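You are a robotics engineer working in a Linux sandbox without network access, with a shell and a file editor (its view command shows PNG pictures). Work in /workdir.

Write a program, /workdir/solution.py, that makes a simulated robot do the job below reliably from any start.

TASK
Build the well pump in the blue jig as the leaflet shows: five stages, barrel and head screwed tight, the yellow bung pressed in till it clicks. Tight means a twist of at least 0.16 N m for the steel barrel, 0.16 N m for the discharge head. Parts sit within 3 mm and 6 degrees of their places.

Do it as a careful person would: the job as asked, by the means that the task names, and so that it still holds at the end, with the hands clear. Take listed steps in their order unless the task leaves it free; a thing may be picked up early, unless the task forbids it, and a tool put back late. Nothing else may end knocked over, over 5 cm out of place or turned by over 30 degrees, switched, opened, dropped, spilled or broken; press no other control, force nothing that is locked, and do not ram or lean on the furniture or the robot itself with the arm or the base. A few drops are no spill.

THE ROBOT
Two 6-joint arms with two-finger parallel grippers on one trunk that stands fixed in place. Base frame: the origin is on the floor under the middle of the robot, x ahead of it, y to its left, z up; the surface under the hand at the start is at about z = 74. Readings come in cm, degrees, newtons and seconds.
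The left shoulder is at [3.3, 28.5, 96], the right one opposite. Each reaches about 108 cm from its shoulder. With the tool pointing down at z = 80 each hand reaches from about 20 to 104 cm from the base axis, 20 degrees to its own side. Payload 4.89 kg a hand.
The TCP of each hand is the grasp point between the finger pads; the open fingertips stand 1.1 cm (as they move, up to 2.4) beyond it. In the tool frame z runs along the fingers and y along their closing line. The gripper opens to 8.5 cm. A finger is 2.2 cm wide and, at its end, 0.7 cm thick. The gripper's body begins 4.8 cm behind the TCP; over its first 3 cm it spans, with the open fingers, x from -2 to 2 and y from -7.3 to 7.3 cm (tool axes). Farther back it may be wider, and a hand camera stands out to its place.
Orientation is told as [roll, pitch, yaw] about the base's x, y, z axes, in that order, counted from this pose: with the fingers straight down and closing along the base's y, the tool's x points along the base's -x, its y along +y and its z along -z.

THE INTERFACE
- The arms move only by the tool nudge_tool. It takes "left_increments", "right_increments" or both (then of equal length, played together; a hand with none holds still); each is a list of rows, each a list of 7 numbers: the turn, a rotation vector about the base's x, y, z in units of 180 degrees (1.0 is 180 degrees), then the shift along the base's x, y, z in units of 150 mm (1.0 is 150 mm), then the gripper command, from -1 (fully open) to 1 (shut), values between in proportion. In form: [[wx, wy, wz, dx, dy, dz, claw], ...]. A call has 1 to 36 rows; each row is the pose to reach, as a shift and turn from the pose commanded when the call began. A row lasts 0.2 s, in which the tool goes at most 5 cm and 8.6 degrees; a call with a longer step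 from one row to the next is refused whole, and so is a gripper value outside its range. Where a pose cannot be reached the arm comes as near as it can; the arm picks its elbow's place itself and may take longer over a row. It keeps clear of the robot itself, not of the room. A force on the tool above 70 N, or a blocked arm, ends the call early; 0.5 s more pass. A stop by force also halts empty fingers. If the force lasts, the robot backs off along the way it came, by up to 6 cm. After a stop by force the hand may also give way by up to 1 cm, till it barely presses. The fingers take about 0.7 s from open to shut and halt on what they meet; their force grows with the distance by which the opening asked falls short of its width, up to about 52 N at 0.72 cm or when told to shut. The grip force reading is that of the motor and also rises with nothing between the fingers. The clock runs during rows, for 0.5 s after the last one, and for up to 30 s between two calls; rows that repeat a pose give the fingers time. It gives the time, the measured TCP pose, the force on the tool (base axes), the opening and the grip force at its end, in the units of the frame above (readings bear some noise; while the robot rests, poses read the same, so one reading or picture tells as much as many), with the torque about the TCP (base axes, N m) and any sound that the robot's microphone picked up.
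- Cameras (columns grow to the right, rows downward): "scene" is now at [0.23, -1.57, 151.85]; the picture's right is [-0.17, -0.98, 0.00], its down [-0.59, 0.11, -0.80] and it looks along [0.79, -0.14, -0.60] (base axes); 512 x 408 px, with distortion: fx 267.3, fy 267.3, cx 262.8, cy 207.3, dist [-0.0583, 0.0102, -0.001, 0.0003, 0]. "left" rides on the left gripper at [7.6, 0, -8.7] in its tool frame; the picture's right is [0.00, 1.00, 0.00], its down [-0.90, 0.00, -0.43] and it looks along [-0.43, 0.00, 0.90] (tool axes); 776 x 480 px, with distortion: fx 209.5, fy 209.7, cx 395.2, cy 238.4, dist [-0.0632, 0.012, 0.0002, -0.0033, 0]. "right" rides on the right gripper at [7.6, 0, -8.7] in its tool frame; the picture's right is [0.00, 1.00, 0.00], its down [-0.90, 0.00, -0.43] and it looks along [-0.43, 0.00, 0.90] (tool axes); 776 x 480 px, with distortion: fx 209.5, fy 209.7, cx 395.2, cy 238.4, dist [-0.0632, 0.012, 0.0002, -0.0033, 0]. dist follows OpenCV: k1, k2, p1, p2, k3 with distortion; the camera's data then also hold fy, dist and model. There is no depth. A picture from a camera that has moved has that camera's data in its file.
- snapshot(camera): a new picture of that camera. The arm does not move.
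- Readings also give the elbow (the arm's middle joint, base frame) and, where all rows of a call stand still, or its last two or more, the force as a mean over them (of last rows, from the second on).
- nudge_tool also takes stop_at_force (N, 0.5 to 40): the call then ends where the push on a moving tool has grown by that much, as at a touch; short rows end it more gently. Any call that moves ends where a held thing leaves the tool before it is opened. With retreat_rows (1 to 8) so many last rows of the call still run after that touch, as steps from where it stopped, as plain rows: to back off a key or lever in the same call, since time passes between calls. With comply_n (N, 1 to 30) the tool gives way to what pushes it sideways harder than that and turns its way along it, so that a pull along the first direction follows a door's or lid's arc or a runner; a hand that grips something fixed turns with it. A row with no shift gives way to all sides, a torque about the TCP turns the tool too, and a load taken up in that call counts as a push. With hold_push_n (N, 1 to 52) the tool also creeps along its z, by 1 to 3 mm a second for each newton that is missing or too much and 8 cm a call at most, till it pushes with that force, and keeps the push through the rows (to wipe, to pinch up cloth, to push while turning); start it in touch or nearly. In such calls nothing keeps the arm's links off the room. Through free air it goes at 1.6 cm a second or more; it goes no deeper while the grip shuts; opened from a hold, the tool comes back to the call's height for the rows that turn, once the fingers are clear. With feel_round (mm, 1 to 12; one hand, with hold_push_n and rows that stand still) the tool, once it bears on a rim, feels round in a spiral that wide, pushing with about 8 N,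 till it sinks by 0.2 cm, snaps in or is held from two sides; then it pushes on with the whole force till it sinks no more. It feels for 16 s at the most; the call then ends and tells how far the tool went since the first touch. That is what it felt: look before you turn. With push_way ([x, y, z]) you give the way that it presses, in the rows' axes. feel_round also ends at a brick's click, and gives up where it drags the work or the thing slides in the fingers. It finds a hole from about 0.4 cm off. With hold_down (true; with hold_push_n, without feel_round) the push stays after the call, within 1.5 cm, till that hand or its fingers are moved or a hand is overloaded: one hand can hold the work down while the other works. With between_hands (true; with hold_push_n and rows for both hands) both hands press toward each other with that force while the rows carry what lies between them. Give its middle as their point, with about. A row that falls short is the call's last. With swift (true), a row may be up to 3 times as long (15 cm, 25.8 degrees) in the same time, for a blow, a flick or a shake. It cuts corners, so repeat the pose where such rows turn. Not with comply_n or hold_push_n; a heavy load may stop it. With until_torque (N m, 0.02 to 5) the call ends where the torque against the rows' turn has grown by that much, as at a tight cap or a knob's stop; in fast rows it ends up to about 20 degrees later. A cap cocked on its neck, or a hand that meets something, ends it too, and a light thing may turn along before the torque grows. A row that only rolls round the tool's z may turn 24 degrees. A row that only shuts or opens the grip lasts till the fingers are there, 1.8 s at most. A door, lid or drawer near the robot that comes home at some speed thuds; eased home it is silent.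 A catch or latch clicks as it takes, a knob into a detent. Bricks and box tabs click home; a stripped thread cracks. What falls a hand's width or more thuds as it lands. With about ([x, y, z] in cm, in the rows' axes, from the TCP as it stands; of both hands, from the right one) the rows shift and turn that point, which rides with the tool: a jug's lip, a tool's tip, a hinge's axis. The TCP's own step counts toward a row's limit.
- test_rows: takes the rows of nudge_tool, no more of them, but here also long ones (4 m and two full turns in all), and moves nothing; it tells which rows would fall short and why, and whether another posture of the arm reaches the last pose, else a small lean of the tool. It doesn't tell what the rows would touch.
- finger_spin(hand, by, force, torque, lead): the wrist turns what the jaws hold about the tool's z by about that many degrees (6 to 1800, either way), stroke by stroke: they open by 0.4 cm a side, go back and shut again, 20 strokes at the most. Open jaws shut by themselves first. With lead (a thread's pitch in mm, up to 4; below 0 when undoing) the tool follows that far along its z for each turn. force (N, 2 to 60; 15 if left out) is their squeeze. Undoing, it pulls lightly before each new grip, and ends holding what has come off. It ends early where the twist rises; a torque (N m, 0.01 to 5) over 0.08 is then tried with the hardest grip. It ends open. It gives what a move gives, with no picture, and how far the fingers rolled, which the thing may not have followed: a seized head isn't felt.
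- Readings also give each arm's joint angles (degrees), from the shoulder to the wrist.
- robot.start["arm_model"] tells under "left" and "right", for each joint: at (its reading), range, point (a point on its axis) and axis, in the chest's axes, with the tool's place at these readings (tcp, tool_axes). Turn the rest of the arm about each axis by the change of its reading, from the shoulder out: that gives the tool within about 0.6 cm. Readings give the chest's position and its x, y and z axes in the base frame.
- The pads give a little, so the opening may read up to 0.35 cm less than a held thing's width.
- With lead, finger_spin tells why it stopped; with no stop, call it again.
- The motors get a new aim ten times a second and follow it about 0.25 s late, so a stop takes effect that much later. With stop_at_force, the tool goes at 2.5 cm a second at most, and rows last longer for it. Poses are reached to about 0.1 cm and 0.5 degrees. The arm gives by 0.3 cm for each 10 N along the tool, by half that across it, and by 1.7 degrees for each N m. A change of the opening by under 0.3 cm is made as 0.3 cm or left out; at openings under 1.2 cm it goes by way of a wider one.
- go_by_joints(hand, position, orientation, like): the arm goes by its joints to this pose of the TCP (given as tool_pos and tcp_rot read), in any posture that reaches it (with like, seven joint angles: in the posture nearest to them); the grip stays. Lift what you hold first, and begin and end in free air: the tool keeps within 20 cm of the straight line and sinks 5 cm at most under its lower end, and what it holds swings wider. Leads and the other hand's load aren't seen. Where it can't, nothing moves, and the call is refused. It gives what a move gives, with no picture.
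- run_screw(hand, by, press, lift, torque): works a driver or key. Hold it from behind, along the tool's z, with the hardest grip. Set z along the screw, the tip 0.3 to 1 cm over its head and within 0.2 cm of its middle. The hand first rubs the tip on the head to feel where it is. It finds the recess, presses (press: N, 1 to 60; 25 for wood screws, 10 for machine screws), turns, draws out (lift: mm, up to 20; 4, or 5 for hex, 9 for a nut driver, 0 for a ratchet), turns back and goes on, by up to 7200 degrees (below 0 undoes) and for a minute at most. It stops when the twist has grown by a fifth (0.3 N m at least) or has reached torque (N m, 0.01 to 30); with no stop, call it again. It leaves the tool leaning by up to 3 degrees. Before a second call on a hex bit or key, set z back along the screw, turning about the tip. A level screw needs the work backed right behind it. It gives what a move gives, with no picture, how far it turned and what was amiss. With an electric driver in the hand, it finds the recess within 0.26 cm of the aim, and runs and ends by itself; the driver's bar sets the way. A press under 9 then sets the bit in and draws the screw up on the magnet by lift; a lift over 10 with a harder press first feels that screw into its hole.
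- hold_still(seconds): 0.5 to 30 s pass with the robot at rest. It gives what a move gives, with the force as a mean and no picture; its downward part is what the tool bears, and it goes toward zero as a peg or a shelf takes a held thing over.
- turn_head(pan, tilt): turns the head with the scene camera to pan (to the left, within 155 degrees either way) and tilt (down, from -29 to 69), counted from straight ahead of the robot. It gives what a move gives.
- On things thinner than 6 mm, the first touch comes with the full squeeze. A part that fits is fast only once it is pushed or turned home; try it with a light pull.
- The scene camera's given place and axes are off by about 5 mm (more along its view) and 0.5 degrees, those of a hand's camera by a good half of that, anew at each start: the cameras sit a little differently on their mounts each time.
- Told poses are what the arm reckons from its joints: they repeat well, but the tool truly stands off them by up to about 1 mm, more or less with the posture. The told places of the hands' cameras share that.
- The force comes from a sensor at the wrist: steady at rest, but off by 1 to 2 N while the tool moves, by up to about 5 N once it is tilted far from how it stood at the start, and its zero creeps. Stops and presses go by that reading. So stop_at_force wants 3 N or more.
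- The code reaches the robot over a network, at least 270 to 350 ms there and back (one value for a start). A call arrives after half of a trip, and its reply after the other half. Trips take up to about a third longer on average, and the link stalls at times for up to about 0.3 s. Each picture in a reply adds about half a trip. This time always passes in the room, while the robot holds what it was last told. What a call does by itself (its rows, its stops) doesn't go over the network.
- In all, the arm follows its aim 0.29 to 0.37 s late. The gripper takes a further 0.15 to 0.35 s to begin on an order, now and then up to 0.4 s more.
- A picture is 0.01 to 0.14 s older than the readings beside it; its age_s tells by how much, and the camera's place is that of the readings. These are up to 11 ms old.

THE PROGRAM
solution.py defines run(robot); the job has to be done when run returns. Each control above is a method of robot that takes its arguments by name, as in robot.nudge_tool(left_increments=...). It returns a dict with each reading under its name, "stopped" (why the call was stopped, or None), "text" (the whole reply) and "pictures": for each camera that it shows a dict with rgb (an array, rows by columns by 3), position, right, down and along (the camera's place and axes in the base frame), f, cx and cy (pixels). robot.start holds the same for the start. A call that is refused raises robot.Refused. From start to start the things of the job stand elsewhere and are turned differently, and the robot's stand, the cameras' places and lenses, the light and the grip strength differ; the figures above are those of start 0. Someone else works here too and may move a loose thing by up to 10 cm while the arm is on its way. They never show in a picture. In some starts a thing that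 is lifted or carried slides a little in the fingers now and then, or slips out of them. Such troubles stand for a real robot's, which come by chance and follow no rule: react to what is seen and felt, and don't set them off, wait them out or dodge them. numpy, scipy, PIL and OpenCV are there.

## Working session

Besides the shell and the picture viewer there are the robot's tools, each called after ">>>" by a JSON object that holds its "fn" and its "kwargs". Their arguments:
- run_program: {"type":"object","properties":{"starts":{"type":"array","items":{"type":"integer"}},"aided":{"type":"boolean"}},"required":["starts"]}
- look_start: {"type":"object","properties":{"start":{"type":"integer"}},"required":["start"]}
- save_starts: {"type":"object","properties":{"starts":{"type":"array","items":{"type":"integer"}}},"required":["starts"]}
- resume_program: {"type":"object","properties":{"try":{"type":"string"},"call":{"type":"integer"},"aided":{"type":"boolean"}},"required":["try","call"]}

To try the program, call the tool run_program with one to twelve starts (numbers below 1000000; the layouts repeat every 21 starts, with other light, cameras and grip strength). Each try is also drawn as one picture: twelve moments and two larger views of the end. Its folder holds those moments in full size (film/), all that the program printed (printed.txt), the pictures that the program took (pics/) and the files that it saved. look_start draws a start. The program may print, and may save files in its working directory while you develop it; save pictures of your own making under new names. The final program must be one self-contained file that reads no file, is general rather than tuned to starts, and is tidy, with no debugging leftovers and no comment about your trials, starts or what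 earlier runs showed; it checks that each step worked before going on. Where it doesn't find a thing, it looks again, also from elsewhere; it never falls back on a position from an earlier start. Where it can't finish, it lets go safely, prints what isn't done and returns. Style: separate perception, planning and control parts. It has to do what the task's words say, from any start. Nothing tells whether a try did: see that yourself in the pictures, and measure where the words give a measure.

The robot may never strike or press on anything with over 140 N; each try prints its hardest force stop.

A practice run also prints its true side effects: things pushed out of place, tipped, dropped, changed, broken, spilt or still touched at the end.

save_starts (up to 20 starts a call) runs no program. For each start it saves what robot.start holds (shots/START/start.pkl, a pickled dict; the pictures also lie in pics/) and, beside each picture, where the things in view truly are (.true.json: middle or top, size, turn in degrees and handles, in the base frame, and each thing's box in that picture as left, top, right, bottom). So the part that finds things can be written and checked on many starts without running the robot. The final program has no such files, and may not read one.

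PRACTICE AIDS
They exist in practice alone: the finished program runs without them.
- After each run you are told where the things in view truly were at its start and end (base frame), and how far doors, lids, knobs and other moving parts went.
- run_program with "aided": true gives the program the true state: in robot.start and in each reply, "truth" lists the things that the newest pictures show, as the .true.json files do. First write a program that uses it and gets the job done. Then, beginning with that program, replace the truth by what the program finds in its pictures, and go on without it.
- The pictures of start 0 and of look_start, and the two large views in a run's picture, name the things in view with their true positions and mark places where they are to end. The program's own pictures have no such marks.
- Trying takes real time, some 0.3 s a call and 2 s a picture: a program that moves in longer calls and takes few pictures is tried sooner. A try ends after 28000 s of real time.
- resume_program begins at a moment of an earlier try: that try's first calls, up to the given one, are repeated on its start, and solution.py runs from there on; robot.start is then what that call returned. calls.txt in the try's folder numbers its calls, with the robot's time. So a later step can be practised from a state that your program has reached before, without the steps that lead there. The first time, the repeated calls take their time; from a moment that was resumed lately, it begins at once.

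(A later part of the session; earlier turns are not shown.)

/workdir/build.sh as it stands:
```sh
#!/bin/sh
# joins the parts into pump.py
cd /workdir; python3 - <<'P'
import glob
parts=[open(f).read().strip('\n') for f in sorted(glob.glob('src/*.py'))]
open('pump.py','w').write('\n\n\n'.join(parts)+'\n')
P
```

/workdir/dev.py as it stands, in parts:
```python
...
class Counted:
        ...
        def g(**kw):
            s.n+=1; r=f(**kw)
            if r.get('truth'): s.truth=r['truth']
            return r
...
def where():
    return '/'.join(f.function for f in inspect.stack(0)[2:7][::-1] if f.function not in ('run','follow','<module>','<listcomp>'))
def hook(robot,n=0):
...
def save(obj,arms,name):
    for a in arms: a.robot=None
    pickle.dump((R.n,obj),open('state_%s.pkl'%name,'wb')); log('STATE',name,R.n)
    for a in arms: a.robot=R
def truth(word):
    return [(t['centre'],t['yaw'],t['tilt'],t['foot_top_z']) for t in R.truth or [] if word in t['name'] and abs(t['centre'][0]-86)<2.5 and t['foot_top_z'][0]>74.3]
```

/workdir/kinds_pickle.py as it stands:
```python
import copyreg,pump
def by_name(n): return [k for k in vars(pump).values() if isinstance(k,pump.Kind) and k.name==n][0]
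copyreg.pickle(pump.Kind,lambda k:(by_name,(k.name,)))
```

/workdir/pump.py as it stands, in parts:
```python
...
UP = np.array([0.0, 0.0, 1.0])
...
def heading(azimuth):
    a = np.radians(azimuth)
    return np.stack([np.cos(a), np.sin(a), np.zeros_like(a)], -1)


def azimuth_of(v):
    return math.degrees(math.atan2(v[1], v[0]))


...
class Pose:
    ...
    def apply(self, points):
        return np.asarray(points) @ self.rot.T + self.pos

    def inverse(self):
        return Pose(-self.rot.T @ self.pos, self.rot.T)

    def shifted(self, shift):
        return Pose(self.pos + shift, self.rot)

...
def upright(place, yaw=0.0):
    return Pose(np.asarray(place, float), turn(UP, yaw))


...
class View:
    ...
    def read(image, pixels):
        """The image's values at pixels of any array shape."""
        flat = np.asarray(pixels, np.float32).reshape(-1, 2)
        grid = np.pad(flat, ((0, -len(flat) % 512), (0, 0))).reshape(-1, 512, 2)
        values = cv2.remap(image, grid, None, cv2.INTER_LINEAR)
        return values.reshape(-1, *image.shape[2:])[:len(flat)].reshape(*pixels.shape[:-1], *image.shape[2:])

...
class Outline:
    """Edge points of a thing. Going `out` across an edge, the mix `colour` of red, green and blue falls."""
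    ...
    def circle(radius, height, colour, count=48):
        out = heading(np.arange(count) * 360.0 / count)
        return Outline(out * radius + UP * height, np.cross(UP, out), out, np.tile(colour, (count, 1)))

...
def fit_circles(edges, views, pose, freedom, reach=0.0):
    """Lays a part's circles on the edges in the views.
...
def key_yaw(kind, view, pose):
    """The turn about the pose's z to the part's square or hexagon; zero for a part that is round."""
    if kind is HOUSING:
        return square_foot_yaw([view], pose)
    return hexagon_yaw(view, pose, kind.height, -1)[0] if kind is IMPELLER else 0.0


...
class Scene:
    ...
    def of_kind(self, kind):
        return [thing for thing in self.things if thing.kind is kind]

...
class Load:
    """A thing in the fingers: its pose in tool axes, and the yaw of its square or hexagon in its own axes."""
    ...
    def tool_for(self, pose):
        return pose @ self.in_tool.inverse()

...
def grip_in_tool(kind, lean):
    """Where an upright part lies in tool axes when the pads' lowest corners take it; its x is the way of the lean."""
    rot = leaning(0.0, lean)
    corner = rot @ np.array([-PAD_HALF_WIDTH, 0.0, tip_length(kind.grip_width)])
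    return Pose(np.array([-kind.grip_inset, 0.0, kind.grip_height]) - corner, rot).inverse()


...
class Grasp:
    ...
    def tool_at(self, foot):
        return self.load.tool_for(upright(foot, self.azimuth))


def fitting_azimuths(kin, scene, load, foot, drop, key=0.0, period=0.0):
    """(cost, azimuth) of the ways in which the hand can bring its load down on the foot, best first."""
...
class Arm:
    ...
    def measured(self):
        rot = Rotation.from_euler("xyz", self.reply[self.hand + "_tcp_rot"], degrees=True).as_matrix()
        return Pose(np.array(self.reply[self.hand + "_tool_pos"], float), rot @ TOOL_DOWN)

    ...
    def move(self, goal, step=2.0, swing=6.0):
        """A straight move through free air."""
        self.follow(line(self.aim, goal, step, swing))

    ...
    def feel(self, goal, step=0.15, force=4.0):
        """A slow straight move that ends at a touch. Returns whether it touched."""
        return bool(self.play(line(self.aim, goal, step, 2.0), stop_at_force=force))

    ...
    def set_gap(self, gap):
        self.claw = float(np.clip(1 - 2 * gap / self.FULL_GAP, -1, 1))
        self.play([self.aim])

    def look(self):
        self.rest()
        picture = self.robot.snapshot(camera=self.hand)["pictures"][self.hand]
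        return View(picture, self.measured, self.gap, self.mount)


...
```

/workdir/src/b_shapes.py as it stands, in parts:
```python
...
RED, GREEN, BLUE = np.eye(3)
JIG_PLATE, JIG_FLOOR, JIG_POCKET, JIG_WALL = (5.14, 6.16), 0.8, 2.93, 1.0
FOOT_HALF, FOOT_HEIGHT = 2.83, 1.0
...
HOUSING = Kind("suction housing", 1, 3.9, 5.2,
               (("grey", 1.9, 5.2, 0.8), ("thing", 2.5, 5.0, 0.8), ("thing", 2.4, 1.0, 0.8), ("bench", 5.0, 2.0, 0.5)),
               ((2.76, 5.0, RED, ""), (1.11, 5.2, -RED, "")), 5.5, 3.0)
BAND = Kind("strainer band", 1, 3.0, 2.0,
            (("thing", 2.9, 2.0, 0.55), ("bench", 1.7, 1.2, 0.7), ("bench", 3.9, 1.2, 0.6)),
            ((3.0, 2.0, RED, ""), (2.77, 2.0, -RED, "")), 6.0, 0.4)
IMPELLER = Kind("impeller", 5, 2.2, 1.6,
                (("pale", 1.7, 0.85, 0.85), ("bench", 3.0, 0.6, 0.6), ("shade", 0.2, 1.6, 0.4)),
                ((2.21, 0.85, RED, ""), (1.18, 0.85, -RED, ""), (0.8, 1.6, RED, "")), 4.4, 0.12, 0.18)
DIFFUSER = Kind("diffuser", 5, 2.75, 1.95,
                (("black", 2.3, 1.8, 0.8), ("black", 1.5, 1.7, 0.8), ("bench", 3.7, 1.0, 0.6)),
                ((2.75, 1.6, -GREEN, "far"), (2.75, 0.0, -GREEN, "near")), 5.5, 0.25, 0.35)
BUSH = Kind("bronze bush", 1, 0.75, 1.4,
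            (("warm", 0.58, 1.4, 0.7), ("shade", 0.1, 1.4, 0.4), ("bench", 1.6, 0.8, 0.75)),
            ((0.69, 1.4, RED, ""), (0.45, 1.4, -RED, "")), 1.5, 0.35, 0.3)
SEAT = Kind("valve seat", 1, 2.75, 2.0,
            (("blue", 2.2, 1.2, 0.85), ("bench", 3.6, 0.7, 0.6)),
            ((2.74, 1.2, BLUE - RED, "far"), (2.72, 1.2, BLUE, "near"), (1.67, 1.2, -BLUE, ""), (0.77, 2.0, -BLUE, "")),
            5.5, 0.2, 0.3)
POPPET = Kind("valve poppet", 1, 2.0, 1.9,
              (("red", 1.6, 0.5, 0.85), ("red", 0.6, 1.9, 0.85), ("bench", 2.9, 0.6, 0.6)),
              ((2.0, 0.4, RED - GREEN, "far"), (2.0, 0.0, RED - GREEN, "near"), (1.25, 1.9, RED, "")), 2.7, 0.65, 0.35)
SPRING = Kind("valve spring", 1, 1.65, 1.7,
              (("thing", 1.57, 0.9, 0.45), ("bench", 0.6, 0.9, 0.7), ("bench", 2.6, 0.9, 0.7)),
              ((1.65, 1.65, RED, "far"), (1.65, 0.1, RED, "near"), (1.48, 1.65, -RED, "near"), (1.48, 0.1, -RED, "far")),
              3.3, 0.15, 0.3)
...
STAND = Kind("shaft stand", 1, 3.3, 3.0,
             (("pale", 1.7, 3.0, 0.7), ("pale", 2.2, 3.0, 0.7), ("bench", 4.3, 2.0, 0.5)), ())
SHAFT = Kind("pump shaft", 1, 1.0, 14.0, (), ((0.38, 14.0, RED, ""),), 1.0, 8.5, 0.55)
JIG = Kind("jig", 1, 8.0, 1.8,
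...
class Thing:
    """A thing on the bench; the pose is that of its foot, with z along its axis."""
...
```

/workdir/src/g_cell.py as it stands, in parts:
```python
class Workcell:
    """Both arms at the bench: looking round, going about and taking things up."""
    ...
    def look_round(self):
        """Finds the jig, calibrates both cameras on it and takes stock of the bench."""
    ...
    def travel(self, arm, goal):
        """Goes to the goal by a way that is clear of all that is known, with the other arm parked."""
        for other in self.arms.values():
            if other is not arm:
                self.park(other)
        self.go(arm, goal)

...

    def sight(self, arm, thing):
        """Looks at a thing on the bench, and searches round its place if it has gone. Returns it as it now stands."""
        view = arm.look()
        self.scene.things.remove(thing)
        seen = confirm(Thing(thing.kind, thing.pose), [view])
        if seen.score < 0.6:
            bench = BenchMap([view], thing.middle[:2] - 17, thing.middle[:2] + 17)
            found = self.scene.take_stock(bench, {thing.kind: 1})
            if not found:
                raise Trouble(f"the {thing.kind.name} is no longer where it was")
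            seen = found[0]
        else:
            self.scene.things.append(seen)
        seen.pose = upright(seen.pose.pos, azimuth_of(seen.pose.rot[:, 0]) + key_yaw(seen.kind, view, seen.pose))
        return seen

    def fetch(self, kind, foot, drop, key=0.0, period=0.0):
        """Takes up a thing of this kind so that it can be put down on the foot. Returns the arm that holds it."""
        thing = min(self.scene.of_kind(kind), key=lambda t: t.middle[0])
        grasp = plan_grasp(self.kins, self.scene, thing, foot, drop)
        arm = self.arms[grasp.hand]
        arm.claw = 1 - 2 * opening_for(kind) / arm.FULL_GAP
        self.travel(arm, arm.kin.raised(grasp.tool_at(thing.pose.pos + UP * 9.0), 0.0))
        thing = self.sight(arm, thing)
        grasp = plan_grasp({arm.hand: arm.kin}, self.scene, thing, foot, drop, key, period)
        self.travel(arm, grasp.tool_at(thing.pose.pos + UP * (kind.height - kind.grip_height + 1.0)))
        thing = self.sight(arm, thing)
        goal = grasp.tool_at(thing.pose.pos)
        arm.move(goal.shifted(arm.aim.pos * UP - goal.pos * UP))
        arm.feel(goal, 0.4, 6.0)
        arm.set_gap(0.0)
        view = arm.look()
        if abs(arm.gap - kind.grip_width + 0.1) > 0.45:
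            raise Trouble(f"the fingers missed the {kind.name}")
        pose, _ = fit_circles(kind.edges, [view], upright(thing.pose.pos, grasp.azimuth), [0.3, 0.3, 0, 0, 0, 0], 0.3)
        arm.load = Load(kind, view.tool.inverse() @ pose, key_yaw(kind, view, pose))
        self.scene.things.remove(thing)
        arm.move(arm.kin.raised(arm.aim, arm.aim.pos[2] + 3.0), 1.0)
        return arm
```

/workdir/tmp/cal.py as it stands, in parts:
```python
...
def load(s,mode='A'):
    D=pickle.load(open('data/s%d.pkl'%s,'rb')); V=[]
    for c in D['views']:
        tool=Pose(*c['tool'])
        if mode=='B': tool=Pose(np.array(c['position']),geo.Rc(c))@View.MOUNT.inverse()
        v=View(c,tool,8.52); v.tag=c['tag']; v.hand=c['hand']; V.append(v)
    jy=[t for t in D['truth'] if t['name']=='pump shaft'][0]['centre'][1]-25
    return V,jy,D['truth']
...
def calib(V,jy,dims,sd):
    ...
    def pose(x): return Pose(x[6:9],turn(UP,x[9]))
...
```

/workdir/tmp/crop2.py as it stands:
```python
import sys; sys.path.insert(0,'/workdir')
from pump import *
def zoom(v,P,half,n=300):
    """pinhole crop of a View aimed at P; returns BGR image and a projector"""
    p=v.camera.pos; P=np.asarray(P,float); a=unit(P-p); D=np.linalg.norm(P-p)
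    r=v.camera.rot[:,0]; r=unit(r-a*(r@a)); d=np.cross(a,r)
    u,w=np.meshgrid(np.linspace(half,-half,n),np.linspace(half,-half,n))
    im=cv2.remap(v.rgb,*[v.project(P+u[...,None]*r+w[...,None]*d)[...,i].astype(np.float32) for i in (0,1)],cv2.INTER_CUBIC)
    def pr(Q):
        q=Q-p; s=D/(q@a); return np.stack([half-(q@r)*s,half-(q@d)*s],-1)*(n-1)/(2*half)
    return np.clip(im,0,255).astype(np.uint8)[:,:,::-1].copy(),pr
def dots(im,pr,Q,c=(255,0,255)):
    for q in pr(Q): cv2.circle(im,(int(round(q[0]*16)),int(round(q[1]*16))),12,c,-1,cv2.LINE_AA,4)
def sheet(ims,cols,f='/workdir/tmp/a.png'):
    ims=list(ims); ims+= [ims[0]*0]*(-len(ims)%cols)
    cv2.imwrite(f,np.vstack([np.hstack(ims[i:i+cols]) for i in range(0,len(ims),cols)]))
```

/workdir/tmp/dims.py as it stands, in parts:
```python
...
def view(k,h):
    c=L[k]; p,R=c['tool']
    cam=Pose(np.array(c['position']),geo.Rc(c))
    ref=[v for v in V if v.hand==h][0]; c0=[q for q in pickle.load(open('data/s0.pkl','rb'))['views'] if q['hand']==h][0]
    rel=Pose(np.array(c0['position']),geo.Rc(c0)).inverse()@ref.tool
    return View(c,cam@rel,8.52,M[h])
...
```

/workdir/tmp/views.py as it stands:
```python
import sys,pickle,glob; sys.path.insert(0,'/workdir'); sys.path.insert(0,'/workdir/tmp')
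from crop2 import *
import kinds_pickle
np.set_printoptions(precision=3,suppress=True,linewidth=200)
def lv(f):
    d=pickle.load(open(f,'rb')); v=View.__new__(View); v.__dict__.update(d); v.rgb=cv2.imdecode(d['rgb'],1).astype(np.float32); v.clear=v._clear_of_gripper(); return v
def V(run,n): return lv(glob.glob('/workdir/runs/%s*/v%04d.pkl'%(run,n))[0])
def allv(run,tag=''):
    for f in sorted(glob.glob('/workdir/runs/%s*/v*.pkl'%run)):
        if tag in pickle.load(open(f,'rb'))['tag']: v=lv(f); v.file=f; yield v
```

```bash
cd /workdir; grep -n "" runs/009_start0/log.txt | sed -n '50,200p' | cut -c1-190 | awk -F: '{ $1=""; print }' | head -42; cat > tmp/t8.py <<'P'
from views import *
ims=[]
for v in allv('009_start0'):
    if v.n<70: continue
    P=v.tool.apply(grip_in_tool(HOUSING,35).pos+0)+UP*4
    im,pr=zoom(v,P,6,300); cv2.putText(im,'%d %s'%(v.n,v.tag[-14:]),(3,14),0,.5,(0,0,255)); ims.append(im)
sheet(ims,6)
P
cd tmp; python3 t8.py
```

```text
 72 LOOK r _run_module_as_main/_run_code/look_round F [-1.6  1.2 -0.2] T [-0.1  -0.2  -0.15] gap 8.52
 73 t112 r look_round/swing n7 tcp [84.94 -4.5  84.01] off [ 0.04 -0.    0.01] F [-0.2  0.2  0.4] T [-0.06 -0.06  0.02] gap 8.52 0.1 
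 75 LOOK r _run_module_as_main/_run_code/look_round F [-0.2  0.4  0.6] T [-0.08 -0.06  0.01] gap 8.52
 76 t116 r look_round/swing n4 tcp [81.85 -7.51 96.99] off [-0.05 -0.01 -0.01] F [-0.3  0.7 -0.1] T [-0.08 -0.05 -0.01] gap 8.52 0.1 
 78 LOOK r _run_module_as_main/_run_code/look_round F [-0.2  0.6  0.1] T [-0.07 -0.05  0.  ] gap 8.52
 79 t119 r look_round/swing n5 tcp [ 76.89 -12.5   92.  ] off [-0.01 -0.    0.  ] F [-0.5  0.   0.4] T [-0.03 -0.08  0.02] gap 8.52 0.0 
 81 LOOK r _run_module_as_main/_run_code/look_round F [-0.4 -0.3  0.7] T [ 0.   -0.07  0.01] gap 8.52
 82 t124 r look_round/swing n9 tcp [76.88 -8.48 88.06] off [-0.02  0.02  0.06] F [-0.4  0.1 -0.1] T [ 0.   -0.05 -0.03] gap 8.52 0.0 
 84 LOOK r _run_module_as_main/_run_code/look_round F [-0.5  0.  -0.1] T [ 0.02 -0.05 -0.02] gap 8.52
 85 t127 r look_round/swing n4 tcp [ 76.88  -8.51 100.05] off [-0.02 -0.01  0.05] F [-1.   0.4 -1.5] T [-0.04 -0.2  -0.04] gap 8.52 0.0 
 86 t132 r look_round/swing n16 tcp [ 51.98 -50.   103.99] off [-0.02  0.   -0.01] F [-0.6  0.1  0.7] T [ 0.   -0.07  0.01] gap 8.52 0.0 
 STATE round 86
 87 t153 l put/fetch/travel/go n18 tcp [81.04 22.01 88.21] off [ 0.04 -0.01 -0.02] F [-0.1 -1.7  1.3] T [0.25 0.12 0.07] gap 7.03 0.0 
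 89 LOOK l put/fetch/sight F [-0.3 -1.2  1. ] T [0.17 0.09 0.06] gap 7.03
 90 t157 l put/fetch/travel/go n7 tcp [81.57 22.18 88.02] off [0.05 0.04 0.02] F [ 1.1 -1.5 -1.3] T [ 0.06  0.24 -0.15] gap 7.03 0.0 
 91 t159 l put/fetch/travel/go n2 tcp [81.55 22.18 82.48] off [0.03 0.04 0.05] F [ 1.1 -0.9 -0.6] T [ 0.04  0.21 -0.14] gap 7.03 0.2 
 93 LOOK l put/fetch/sight F [ 1.3 -1.6 -0.5] T [ 0.14  0.24 -0.16] gap 7.03
 94 t162 l put/fetch/move n1 tcp [81.54 22.18 82.44] off [0.03 0.04 0.01] F [ 1.3 -1.7 -0.9] T [ 0.12  0.25 -0.16] gap 7.03 0.1 
 95 t164 l put/fetch/feel n8 tcp [81.51 22.2  79.25] off [-0.    0.06  0.02] F [ 1.5 -1.2 -1.4] T [ 0.01  0.28 -0.17] gap 7.03 0.1 
 96 t167 l put/fetch/set_gap n1 tcp [81.5  22.23 79.25] off [-0.01  0.09  0.02] F [ 1.8 -0.4 -0.2] T [ 0.03  0.23 -0.1 ] gap 5.47 51.5 
 98 LOOK l _run_code/put/fetch F [-0.4  0.4  0. ] T [ 0.1  0.1 -0.1] gap 5.47
 99 t170 l put/fetch/move n3 part [81.33 21.48 76.91] off [-0.03  0.05 -0.07] F [ 0.7 -1.4 -6.1] T [ 0.12  0.17 -0.12] gap 5.47 51.4 
 100 t172 l put/travel/go n2 part [81.34 21.46 82.69] off [-0.01  0.03 -0.06] F [ 1.4 -0.6 -5.8] T [ 0.04  0.26 -0.15] gap 5.47 51.9 
 101 t175 l put/travel/go n9 part [85.93 -5.01 82.75] off [0.01 0.03 0.  ] F [-0.5 -1.  -4.2] T [0.17 0.09 0.07] gap 5.47 51.4 
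 102 t177 l put/travel/go n2 part [85.95 -5.03 77.83] off [ 0.02 -0.    0.03] F [ 0.6 -0.9 -3.9] T [0.17 0.23 0.03] gap 5.47 51.9 
 104 LOOK l _run_module_as_main/_run_code/put F [ 0.3 -1.3 -4.2] T [0.2  0.18 0.06] gap 5.47
 105 t180 l put/move n1 part [85.9  -5.05 76.15] off [-0.03 -0.01  0.05] F [-0.6 -1.  -3.8] T [0.19 0.11 0.09] gap 5.47 50.9 
 107 LOOK l _run_module_as_main/_run_code/put F [-0.5 -1.1 -4.1] T [0.18 0.09 0.09] gap 5.47
 108 t184 l _run_code/put/feel n14 part [85.96 -4.99 75.98] off [0.02 0.04 0.  ] F [-0.3 -0.9 -2. ] T [ 0.13 -0.01  0.07] gap 5.47 51.1 STOP stopped in row 5 (left hand)  the force on the 
 110 LOOK l _run_module_as_main/_run_code/put F [-0.5 -0.6 -2.8] T [0.14 0.06 0.07] gap 5.47
 111 t187 l _run_code/put/set_gap n1 tcp [85.47 -4.47 81.24] off [0.04 0.04 0.01] F [-0.2 -0.9  1.1] T [0.13 0.11 0.05] gap 6.53 0.0 
 112 t188 l put/move n2 tcp [85.46 -4.44 84.24] off [0.03 0.07 0.01] F [ 0.3 -1.7  0.1] T [0.17 0.1  0.06] gap 6.53 0.1 
 114 LOOK l _run_module_as_main/_run_code/put F [ 0.3 -1.6  0.3] T [0.17 0.12 0.05] gap 6.53
 STATE housing 114
 115 t196 l fetch/travel/park/go n23 tcp [55.02 48.02 97.98] off [ 0.02  0.02 -0.02] F [ 1. -1.  1.] T [ 0.17  0.25 -0.03] gap 6.53 0.0 
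 116 t201 r put/fetch/travel/go n18 tcp [ 80.8  -26.42  85.51] off [-0.01  0.03 -0.03] F [-1.2  0.7 -0.5] T [-0.04 -0.19 -0.1 ] gap 7.51 0.1 
 118 LOOK r put/fetch/sight F [-1.1  0.6 -0.2] T [-0.04 -0.18 -0.08] gap 7.51
 119 t204 r put/fetch/travel/go n2 tcp [ 80.82 -26.43  79.19] off [0.01 0.   0.05] F [-0.9  1.3 -0.3] T [-0.13 -0.16 -0.11] gap 7.51 0.0 
 121 LOOK r put/fetch/sight F [-0.7  1.5 -0.4] T [-0.13 -0.13 -0.1 ] gap 7.51
 122 t207 r put/fetch/move n1 tcp [ 80.81 -26.43  79.13] off [-0.    0.03 -0.01] F [-0.8  1.6 -0.5] T [-0.13 -0.15 -0.1 ] gap 7.51 0.1 
 123 t209 r put/fetch/feel n7 tcp [ 80.83 -26.42  76.53] off [ 0.02  0.04 -0.01] F [-0.7  1.2  0.1] T [-0.13 -0.09 -0.08] gap 7.51 0.1 
 124 t212 r put/fetch/set_gap n1 tcp [ 80.83 -26.43  76.56] off [0.02 0.03 0.02] F [-0.8  1.3  0. ] T [-0.14 -0.11 -0.1 ] gap 5.96 51.9 
```

View /workdir/tmp/a.png

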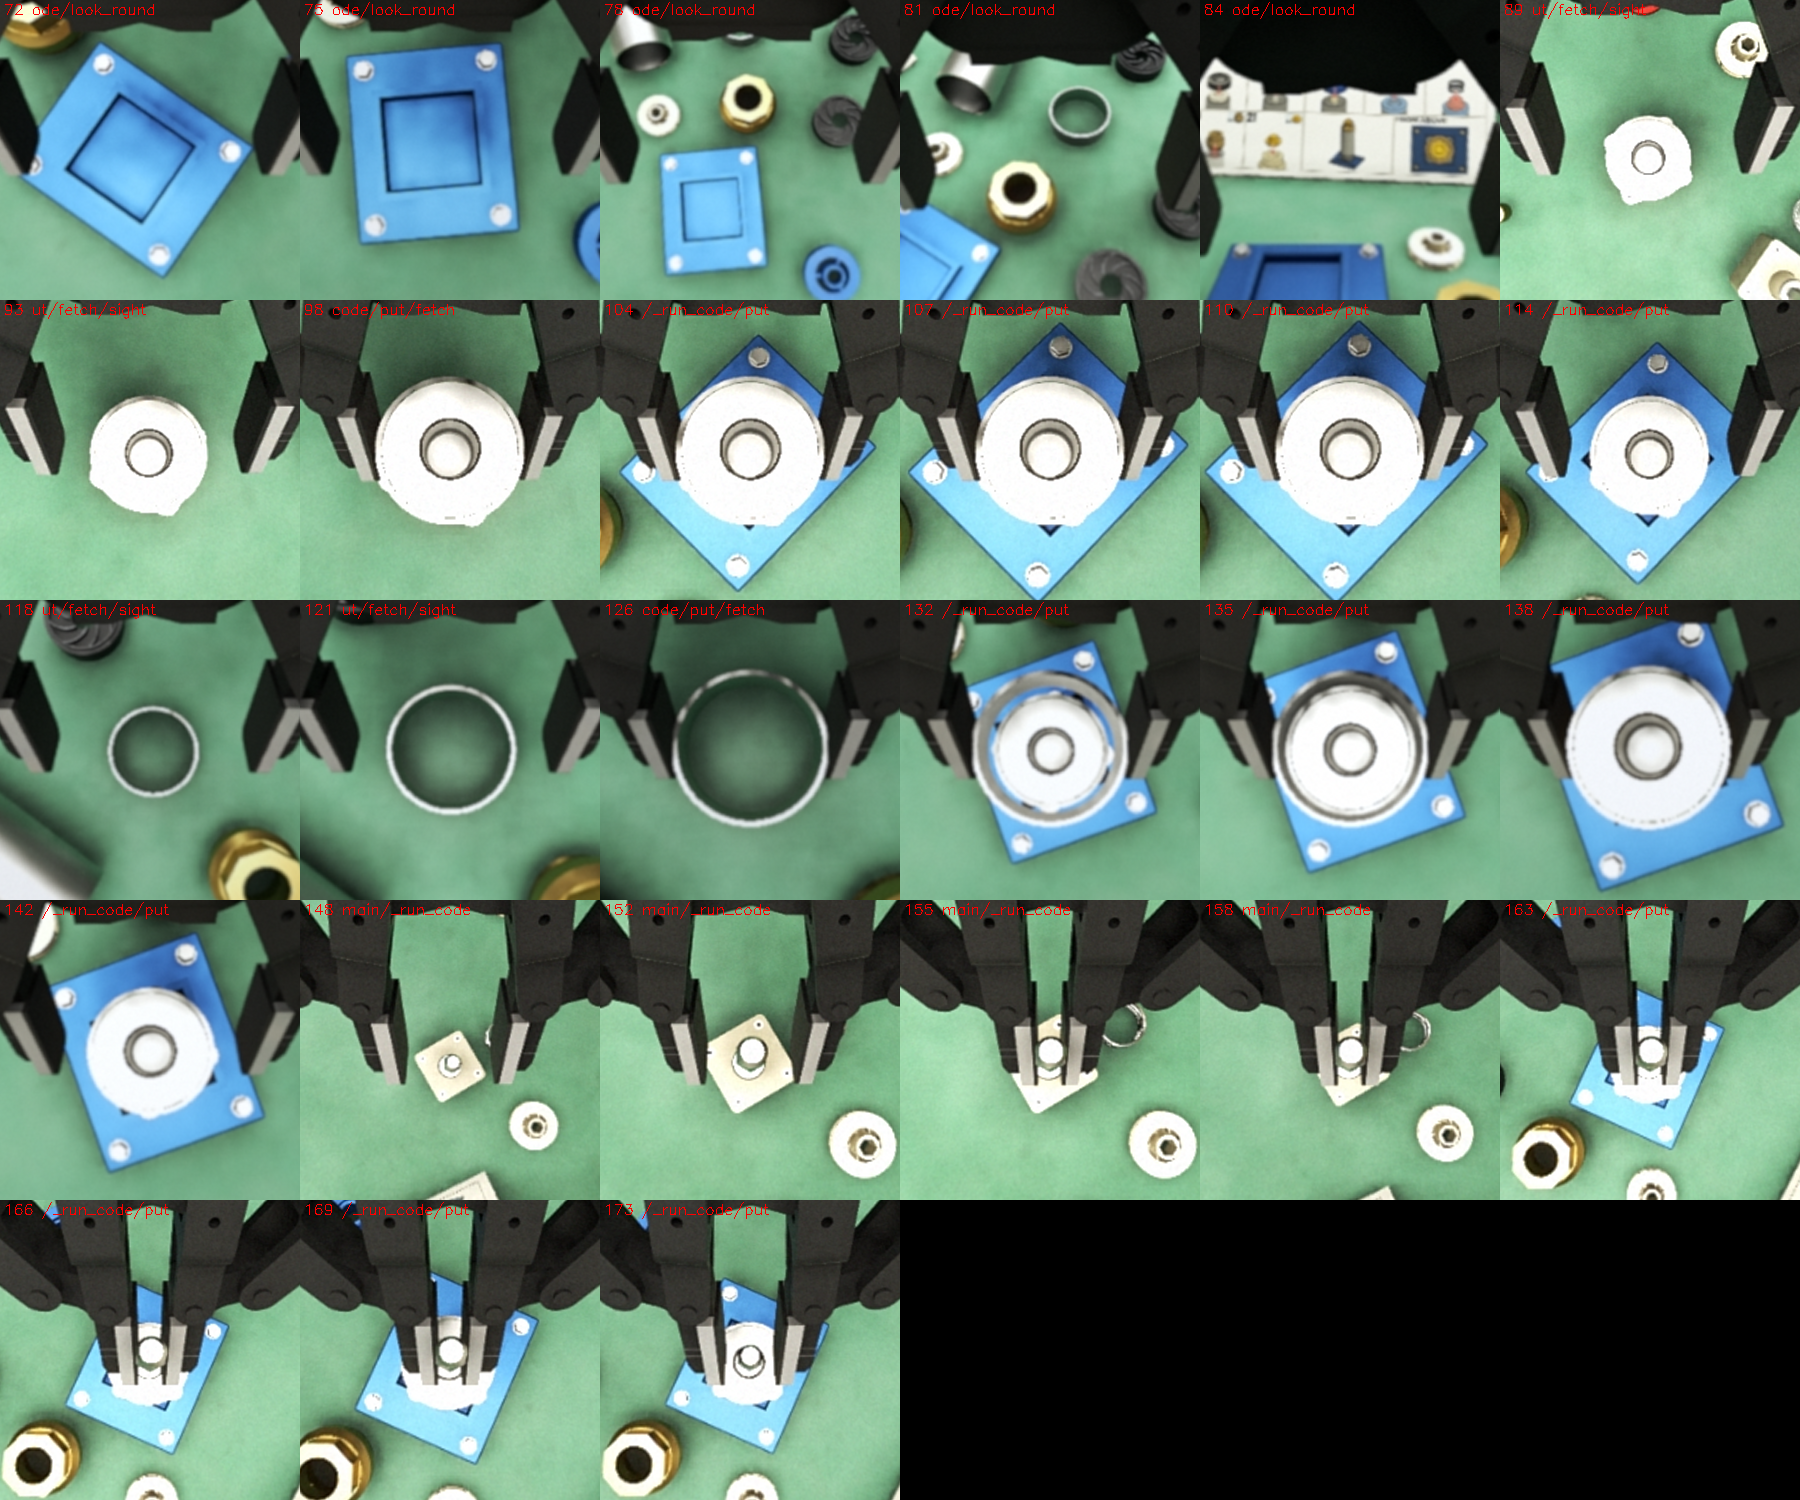

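```bash
cd /workdir/tmp; cat > t8.py <<'P'
from views import *
ims=[]
for run,jy in (('009_start0',-5),('009_start1',5)):
  L=[v for v in allv(run) if v.n>138 and v.hand=='left']
  for v,P in zip([L[0],L[1],L[2],L[-1]],[(94.5,jy+25,88.4)]*3+[(86,jy,91.2)]):
    im,pr=zoom(v,P,1.1,400); cv2.putText(im,'%d'%v.n,(3,14),0,.5,(0,0,255)); dots(im,pr,Outline.circle(.4,0,RED,12).points+P); ims.append(im)
sheet(ims,4)
P
python3 t8.py; grep -A40 "STATE band" ../runs/009_start0/log.txt | cut -c1-170 | grep -v LOOK
```

```text
STATE band 142
143 t241 r travel/park/go n19 tcp [ 55.04 -48.03  97.96] off [ 0.04 -0.03 -0.04] F [-1.   1.7  0.2] T [-0.19 -0.12 -0.13] gap 7.03 0.1 
144 t243 l travel/go n1 tcp [ 54.98  47.98 100.01] off [-0.02 -0.02  0.01] F [-0.5 -1.5  0.8] T [0.2  0.06 0.08] gap 3.52 0.2 
145 t247 l travel/go n16 tcp [93.43 20.24 99.98] off [ 0.   -0.07 -0.02] F [-0.6 -0.1  1.1] T [0.03 0.06 0.06] gap 3.52 0.0 
146 t249 l travel/go n3 tcp [93.44 20.27 93.5 ] off [ 0.01 -0.04  0.02] F [ 0.  -1.1  1.2] T [0.16 0.14 0.09] gap 3.52 0.0 
149 t252 l _run_code/move n1 tcp [93.57 20.42 93.47] off [ 0.01  0.   -0.01] F [-0.4 -0.9  1.5] T [0.14 0.1  0.09] gap 3.52 0.0 
150 t257 l _run_module_as_main/_run_code/feel n20 tcp [93.58 20.41 85.44] off [ 0.02 -0.01 -0.04] F [-0.2 -1.1  1.6] T [0.16 0.14 0.1 ] gap 3.52 0.1 
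153 t260 l _run_module_as_main/_run_code/set_gap n1 tcp [93.59 20.41 85.45] off [ 0.03 -0.01 -0.03] F [-0.1 -1.   1.5] T [0.14 0.16 0.08] gap 1.0 51.7 
156 t265 l _run_module_as_main/_run_code/feel n10 part [94.44 19.91 78.39] off [ 0.04 -0.01 -0.04] F [ 0.4 -1.1 -0.7] T [0.13 0.17 0.05] gap 1.0 51.7 
STATE shaft_held 158
159 t268 l put/travel/go n2 part [94.41 19.92 82.89] off [ 0.02 -0.01 -0.06] F [-0.8 -0.5 -0.4] T [0.09 0.07 0.07] gap 1.0 51.5 
160 t271 l put/travel/go n7 part [85.93 -5.   82.91] off [ 0.01  0.06 -0.04] F [ 0.4 -1.8 -0.9] T [0.25 0.17 0.01] gap 1.0 52.0 
161 t272 l put/travel/go n1 part [85.94 -5.   81.93] off [ 0.02  0.06 -0.07] F [-0.1 -1.4 -0.7] T [0.21 0.11 0.04] gap 1.0 52.1 
164 t275 l put/move n1 part [85.97 -5.02 80.23] off [ 0.05  0.04 -0.07] F [ 0.6 -1.5 -0.2] T [ 0.32  0.21 -0.01] gap 1.0 51.9 
167 t283 l _run_code/put/feel n36 part [85.95 -5.03 77.21] off [0.03 0.03 0.  ] F [ 0.8 -1.3  1. ] T [ 0.15  0.16 -0.04] gap 1.0 52.1 STOP stopped in row 24 (left hand): 
170 t286 l _run_code/put/set_gap n1 tcp [85.57 -4.1  88.26] off [0.03 0.03 0.  ] F [ 0.9 -1.9 -0.1] T [ 0.19  0.18 -0.02] gap 1.99 0.1 
171 t288 l put/move n2 tcp [85.58 -4.14 91.27] off [ 0.04 -0.01  0.01] F [ 0.3 -0.6 -0.2] T [ 0.03  0.11 -0.03] gap 1.99 0.1 
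STATE shaft 173
```

View /workdir/tmp/a.png

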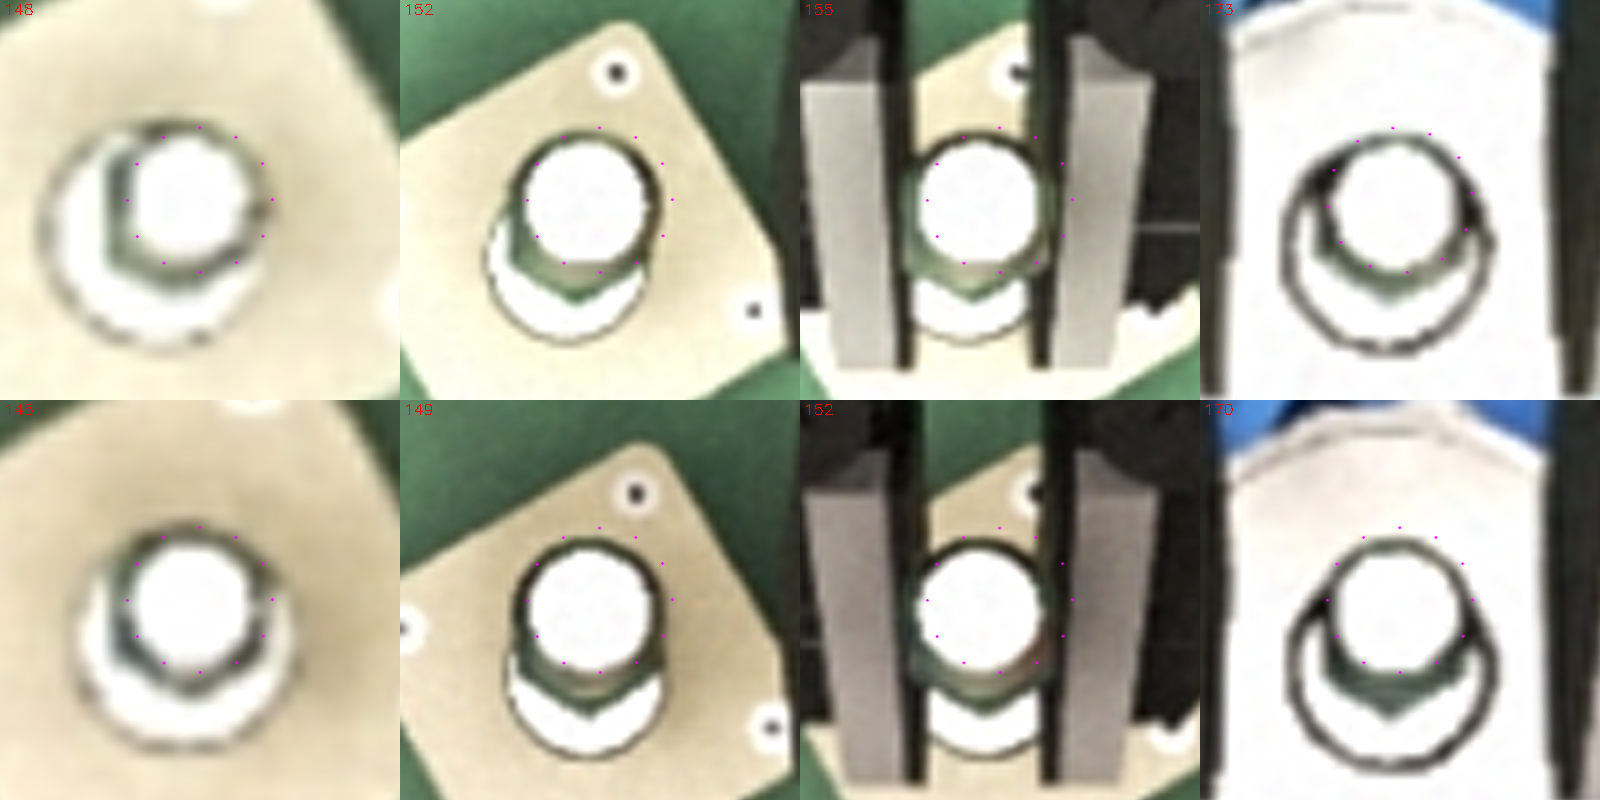

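```bash
cd /workdir; python3 - <<'P'
s=open('src/b_shapes.py').read()
s=s.replace("((0.38, 14.0, RED, \"\"),)","((0.32, 14.0, RED, \"\"),)")
s=s.replace("(5.14, 6.16), 0.8, 2.93, 1.0","(5.14, 6.16), 0.8, 2.93, 1.2")
open('src/b_shapes.py','w').write(s)
P
./build.sh; cd tmp; cat > t9.py <<'P'
import os; os.chdir('/workdir')
import sys; sys.path.insert(0,'/workdir/tmp')
from cal import *
for wall in (1.0,1.2):
  X=[]
  for s in (0,1,2,3,4,5,6,7):
    V,jy,_=load(s)
    for h in ('left','right'):
        import cal
        x,r,n=calib([v for v in V if v.hand==h and v.tag=='calib'],jy,[5.14,6.16,2.93,wall],1 if wall==1 else .003); x[7]-=jy; X.append(np.r_[x,np.mean(r)])
  print(np.mean(X,0)); print(np.std(X,0))
P
python3 t9.py
```

```text
[ 0.066  0.008 -0.03  -0.074 -0.181 -0.02  85.992 -0.066 74.74  -0.042  5.122  6.148  2.934  1.002 -0.376  0.23 ]
[0.179 0.161 0.28  0.179 0.248 0.166 0.041 0.041 0.082 0.075 0.029 0.038 0.022 0.064 0.132 0.039]
[ 0.113  0.011 -0.069 -0.058 -0.202 -0.014 86.002 -0.059 74.682 -0.038  5.14   6.16   2.93   1.2   -0.294  0.281]
[0.179 0.17  0.289 0.2   0.25  0.15  0.047 0.048 0.051 0.094 0.001 0.001 0.    0.    0.085 0.053]
```

```bash
cd /workdir; sed -i 's/(5.14, 6.16), 0.8, 2.93, 1.2/(5.13, 6.15), 0.8, 2.93, 1.0/' src/b_shapes.py; python3 - <<'P'
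s=open('src/g_cell.py').read()
s=s.replace('''    def sight(self, arm, thing):''','''    def sight(self, arm, thing, with_key=True):''')
s=s.replace('''        seen.pose = upright(seen.pose.pos, azimuth_of(seen.pose.rot[:, 0]) + key_yaw(seen.kind, view, seen.pose))
''','''        if with_key:
            seen.pose = upright(seen.pose.pos, azimuth_of(seen.pose.rot[:, 0]) + key_yaw(seen.kind, view, seen.pose))
''')
s=s.replace("grasp.tool_at(thing.pose.pos + UP * 9.0), 0.0))","grasp.tool_at(thing.pose.pos + UP * 9.0 - heading(grasp.azimuth) * (6.0 if kind is HOUSING else 2.0)), 0.0))")
s=s.replace('''        thing = self.sight(arm, thing)
        goal =''','''        thing = self.sight(arm, thing, kind is not HOUSING)
        goal =''')
s=s.replace("arm.load = Load(kind, view.tool.inverse() @ pose, key_yaw(kind, view, pose))","""key = azimuth_of(thing.pose.rot[:, 0]) - grasp.azimuth if kind is HOUSING else key_yaw(kind, view, pose)
        arm.load = Load(kind, view.tool.inverse() @ pose, key)""")
open('src/g_cell.py','w').write(s)
s=open('dev.py').read()
s=s.replace("('run','follow','<module>','<listcomp>')","('run','follow','<module>','<listcomp>','_run_code','_run_module_as_main')")
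open('dev.py','w').write(s)
P
./build.sh
cat > solution.py <<'P'
import sys; sys.path.insert(0,'/workdir')
from dev import *
import dev,copy
TIP=[None]
def tip_in(v,P,reach=.8):
    v=copy.copy(v); v.clear=np.ones_like(v.clear)
    return fit_circles(SHAFT.edges,[v],upright(P-UP*14),[1,1,0,0,0,0],reach)
def put(c,kind,z,entry,key=0,period=0,arm=None,over=False):
    foot=c.scene.jig.pose.pos+UP*(.8+z)
    arm=arm or c.fetch(kind,foot,entry+2,key,period); gap=arm.gap
    foot=c.jig_seen[arm.hand].pos*[1,1,0]+UP*foot[2]
    az=fitting_azimuths(arm.kin,c.scene,arm.load,foot,entry+2,key,period)[0][1]
    goal=arm.load.tool_for(upright(foot,az)); zz=lambda: round((arm.measured@arm.load.in_tool).pos[2]-74.8,2)
    if over:
        entry=TIP[0]-foot[2]
        c.travel(arm,goal.shifted(UP*(entry+1)-heading(az)*(kind.radius+1))); v=arm.look()
        p,s=tip_in(v,foot+UP*entry); d=(p.pos-foot)*[1,1,0]; print('  tip',d[:2],round(s,2),end=' ')
        arm.move(goal.shifted(UP*(entry+1)+d)); arm.move(goal.shifted(UP*(entry+.3)+d)); arm.look()
        t=arm.feel(goal.shifted(UP*(entry-.6)+d),.12)
        if not t and entry>3: t=arm.feel(goal.shifted(UP*(entry-2.6)),.15); t=t or arm.feel(goal.shifted(UP*1.0),.3)
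        t=t or arm.feel(goal.shifted(-UP*.8),.12)
    else:
        c.travel(arm,goal.shifted(UP*(entry+2))); arm.look()
        arm.move(goal.shifted(UP*(entry+.3)))
        t=arm.feel(goal.shifted(-UP*.8))
    arm.look(); tr=truth(kind.name)[-1:]
    print(kind.name,arm.hand[0],'az',round(az),'gap',gap,t,'z',zz(),arm.force,max(truth(kind.name) or [[0]*4],key=lambda t:t[3]),end=' ')
    arm.load=None; arm.set_gap(kind.grip_width+1); arm.move(arm.aim.shifted(UP*3)); arm.look()
    print('after',max(truth(kind.name) or [[0]*4],key=lambda t:t[3]))
    if over: arm.move(goal.shifted(UP*(entry+1)))
    return az
def run(robot):
    R=hook(robot); c=Workcell(R); c.look_round(); S=lambda n: save(c,c.arms.values(),n); S('round')
    st=c.scene.of_kind(STAND)[0]; shaft=Thing(SHAFT,upright(st.pose.pos+UP*.4)); c.scene.things.append(shaft)
    put(c,HOUSING,0,1.2,0,90); J=c.scene.jig.pose.pos; c.scene.pump=[Thing(BAND,upright(J+UP*4))]; S('housing')
    put(c,BAND,1.6,3.6); S('band')
    a=c.arms['left']; g=Grasp('left',Load(SHAFT,grip_in_tool(SHAFT,35)),-30,0); a.claw=1-2*3.5/8.5
    c.travel(a,g.tool_at(shaft.pose.pos+UP*8)); p,s=tip_in(a.look(),shaft.pose.pos+UP*14,1)
    a.move(g.tool_at(p.pos+UP*8)); a.feel(g.tool_at(p.pos),.4); a.set_gap(0); v=a.look()
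    p,s=tip_in(v,p.pos+UP*14,.4)
    a.load=Load(SHAFT,v.tool.inverse()@upright(p.pos,-30)); c.scene.things.remove(shaft)
    a.feel(a.aim.shifted(UP*4),.4,8)
    c.hex=put(c,SHAFT,1.2,4.0,arm=a); TIP[0]=90.0; c.scene.pump.append(Thing(SHAFT,upright(J+UP*2))); S('shaft')
    for k in range(5):
        put(c,IMPELLER,5.2+1.6*k,10-1.6*k,c.hex,60,over=True); S('imp%d'%k)
        put(c,DIFFUSER,5.0+1.6*k,10-1.6*k,over=True); c.scene.pump.append(Thing(DIFFUSER,upright(J+UP*(5.8+1.6*k)))); S('dif%d'%k)
    put(c,BUSH,13.2,2,over=True); S('bush')
    put(c,SEAT,13,2,over=True); S('seat')
    put(c,POPPET,14.2,1.2); S('poppet')
    put(c,SPRING,14.6,1.6); S('spring')
P
```

```text
(no output)
```

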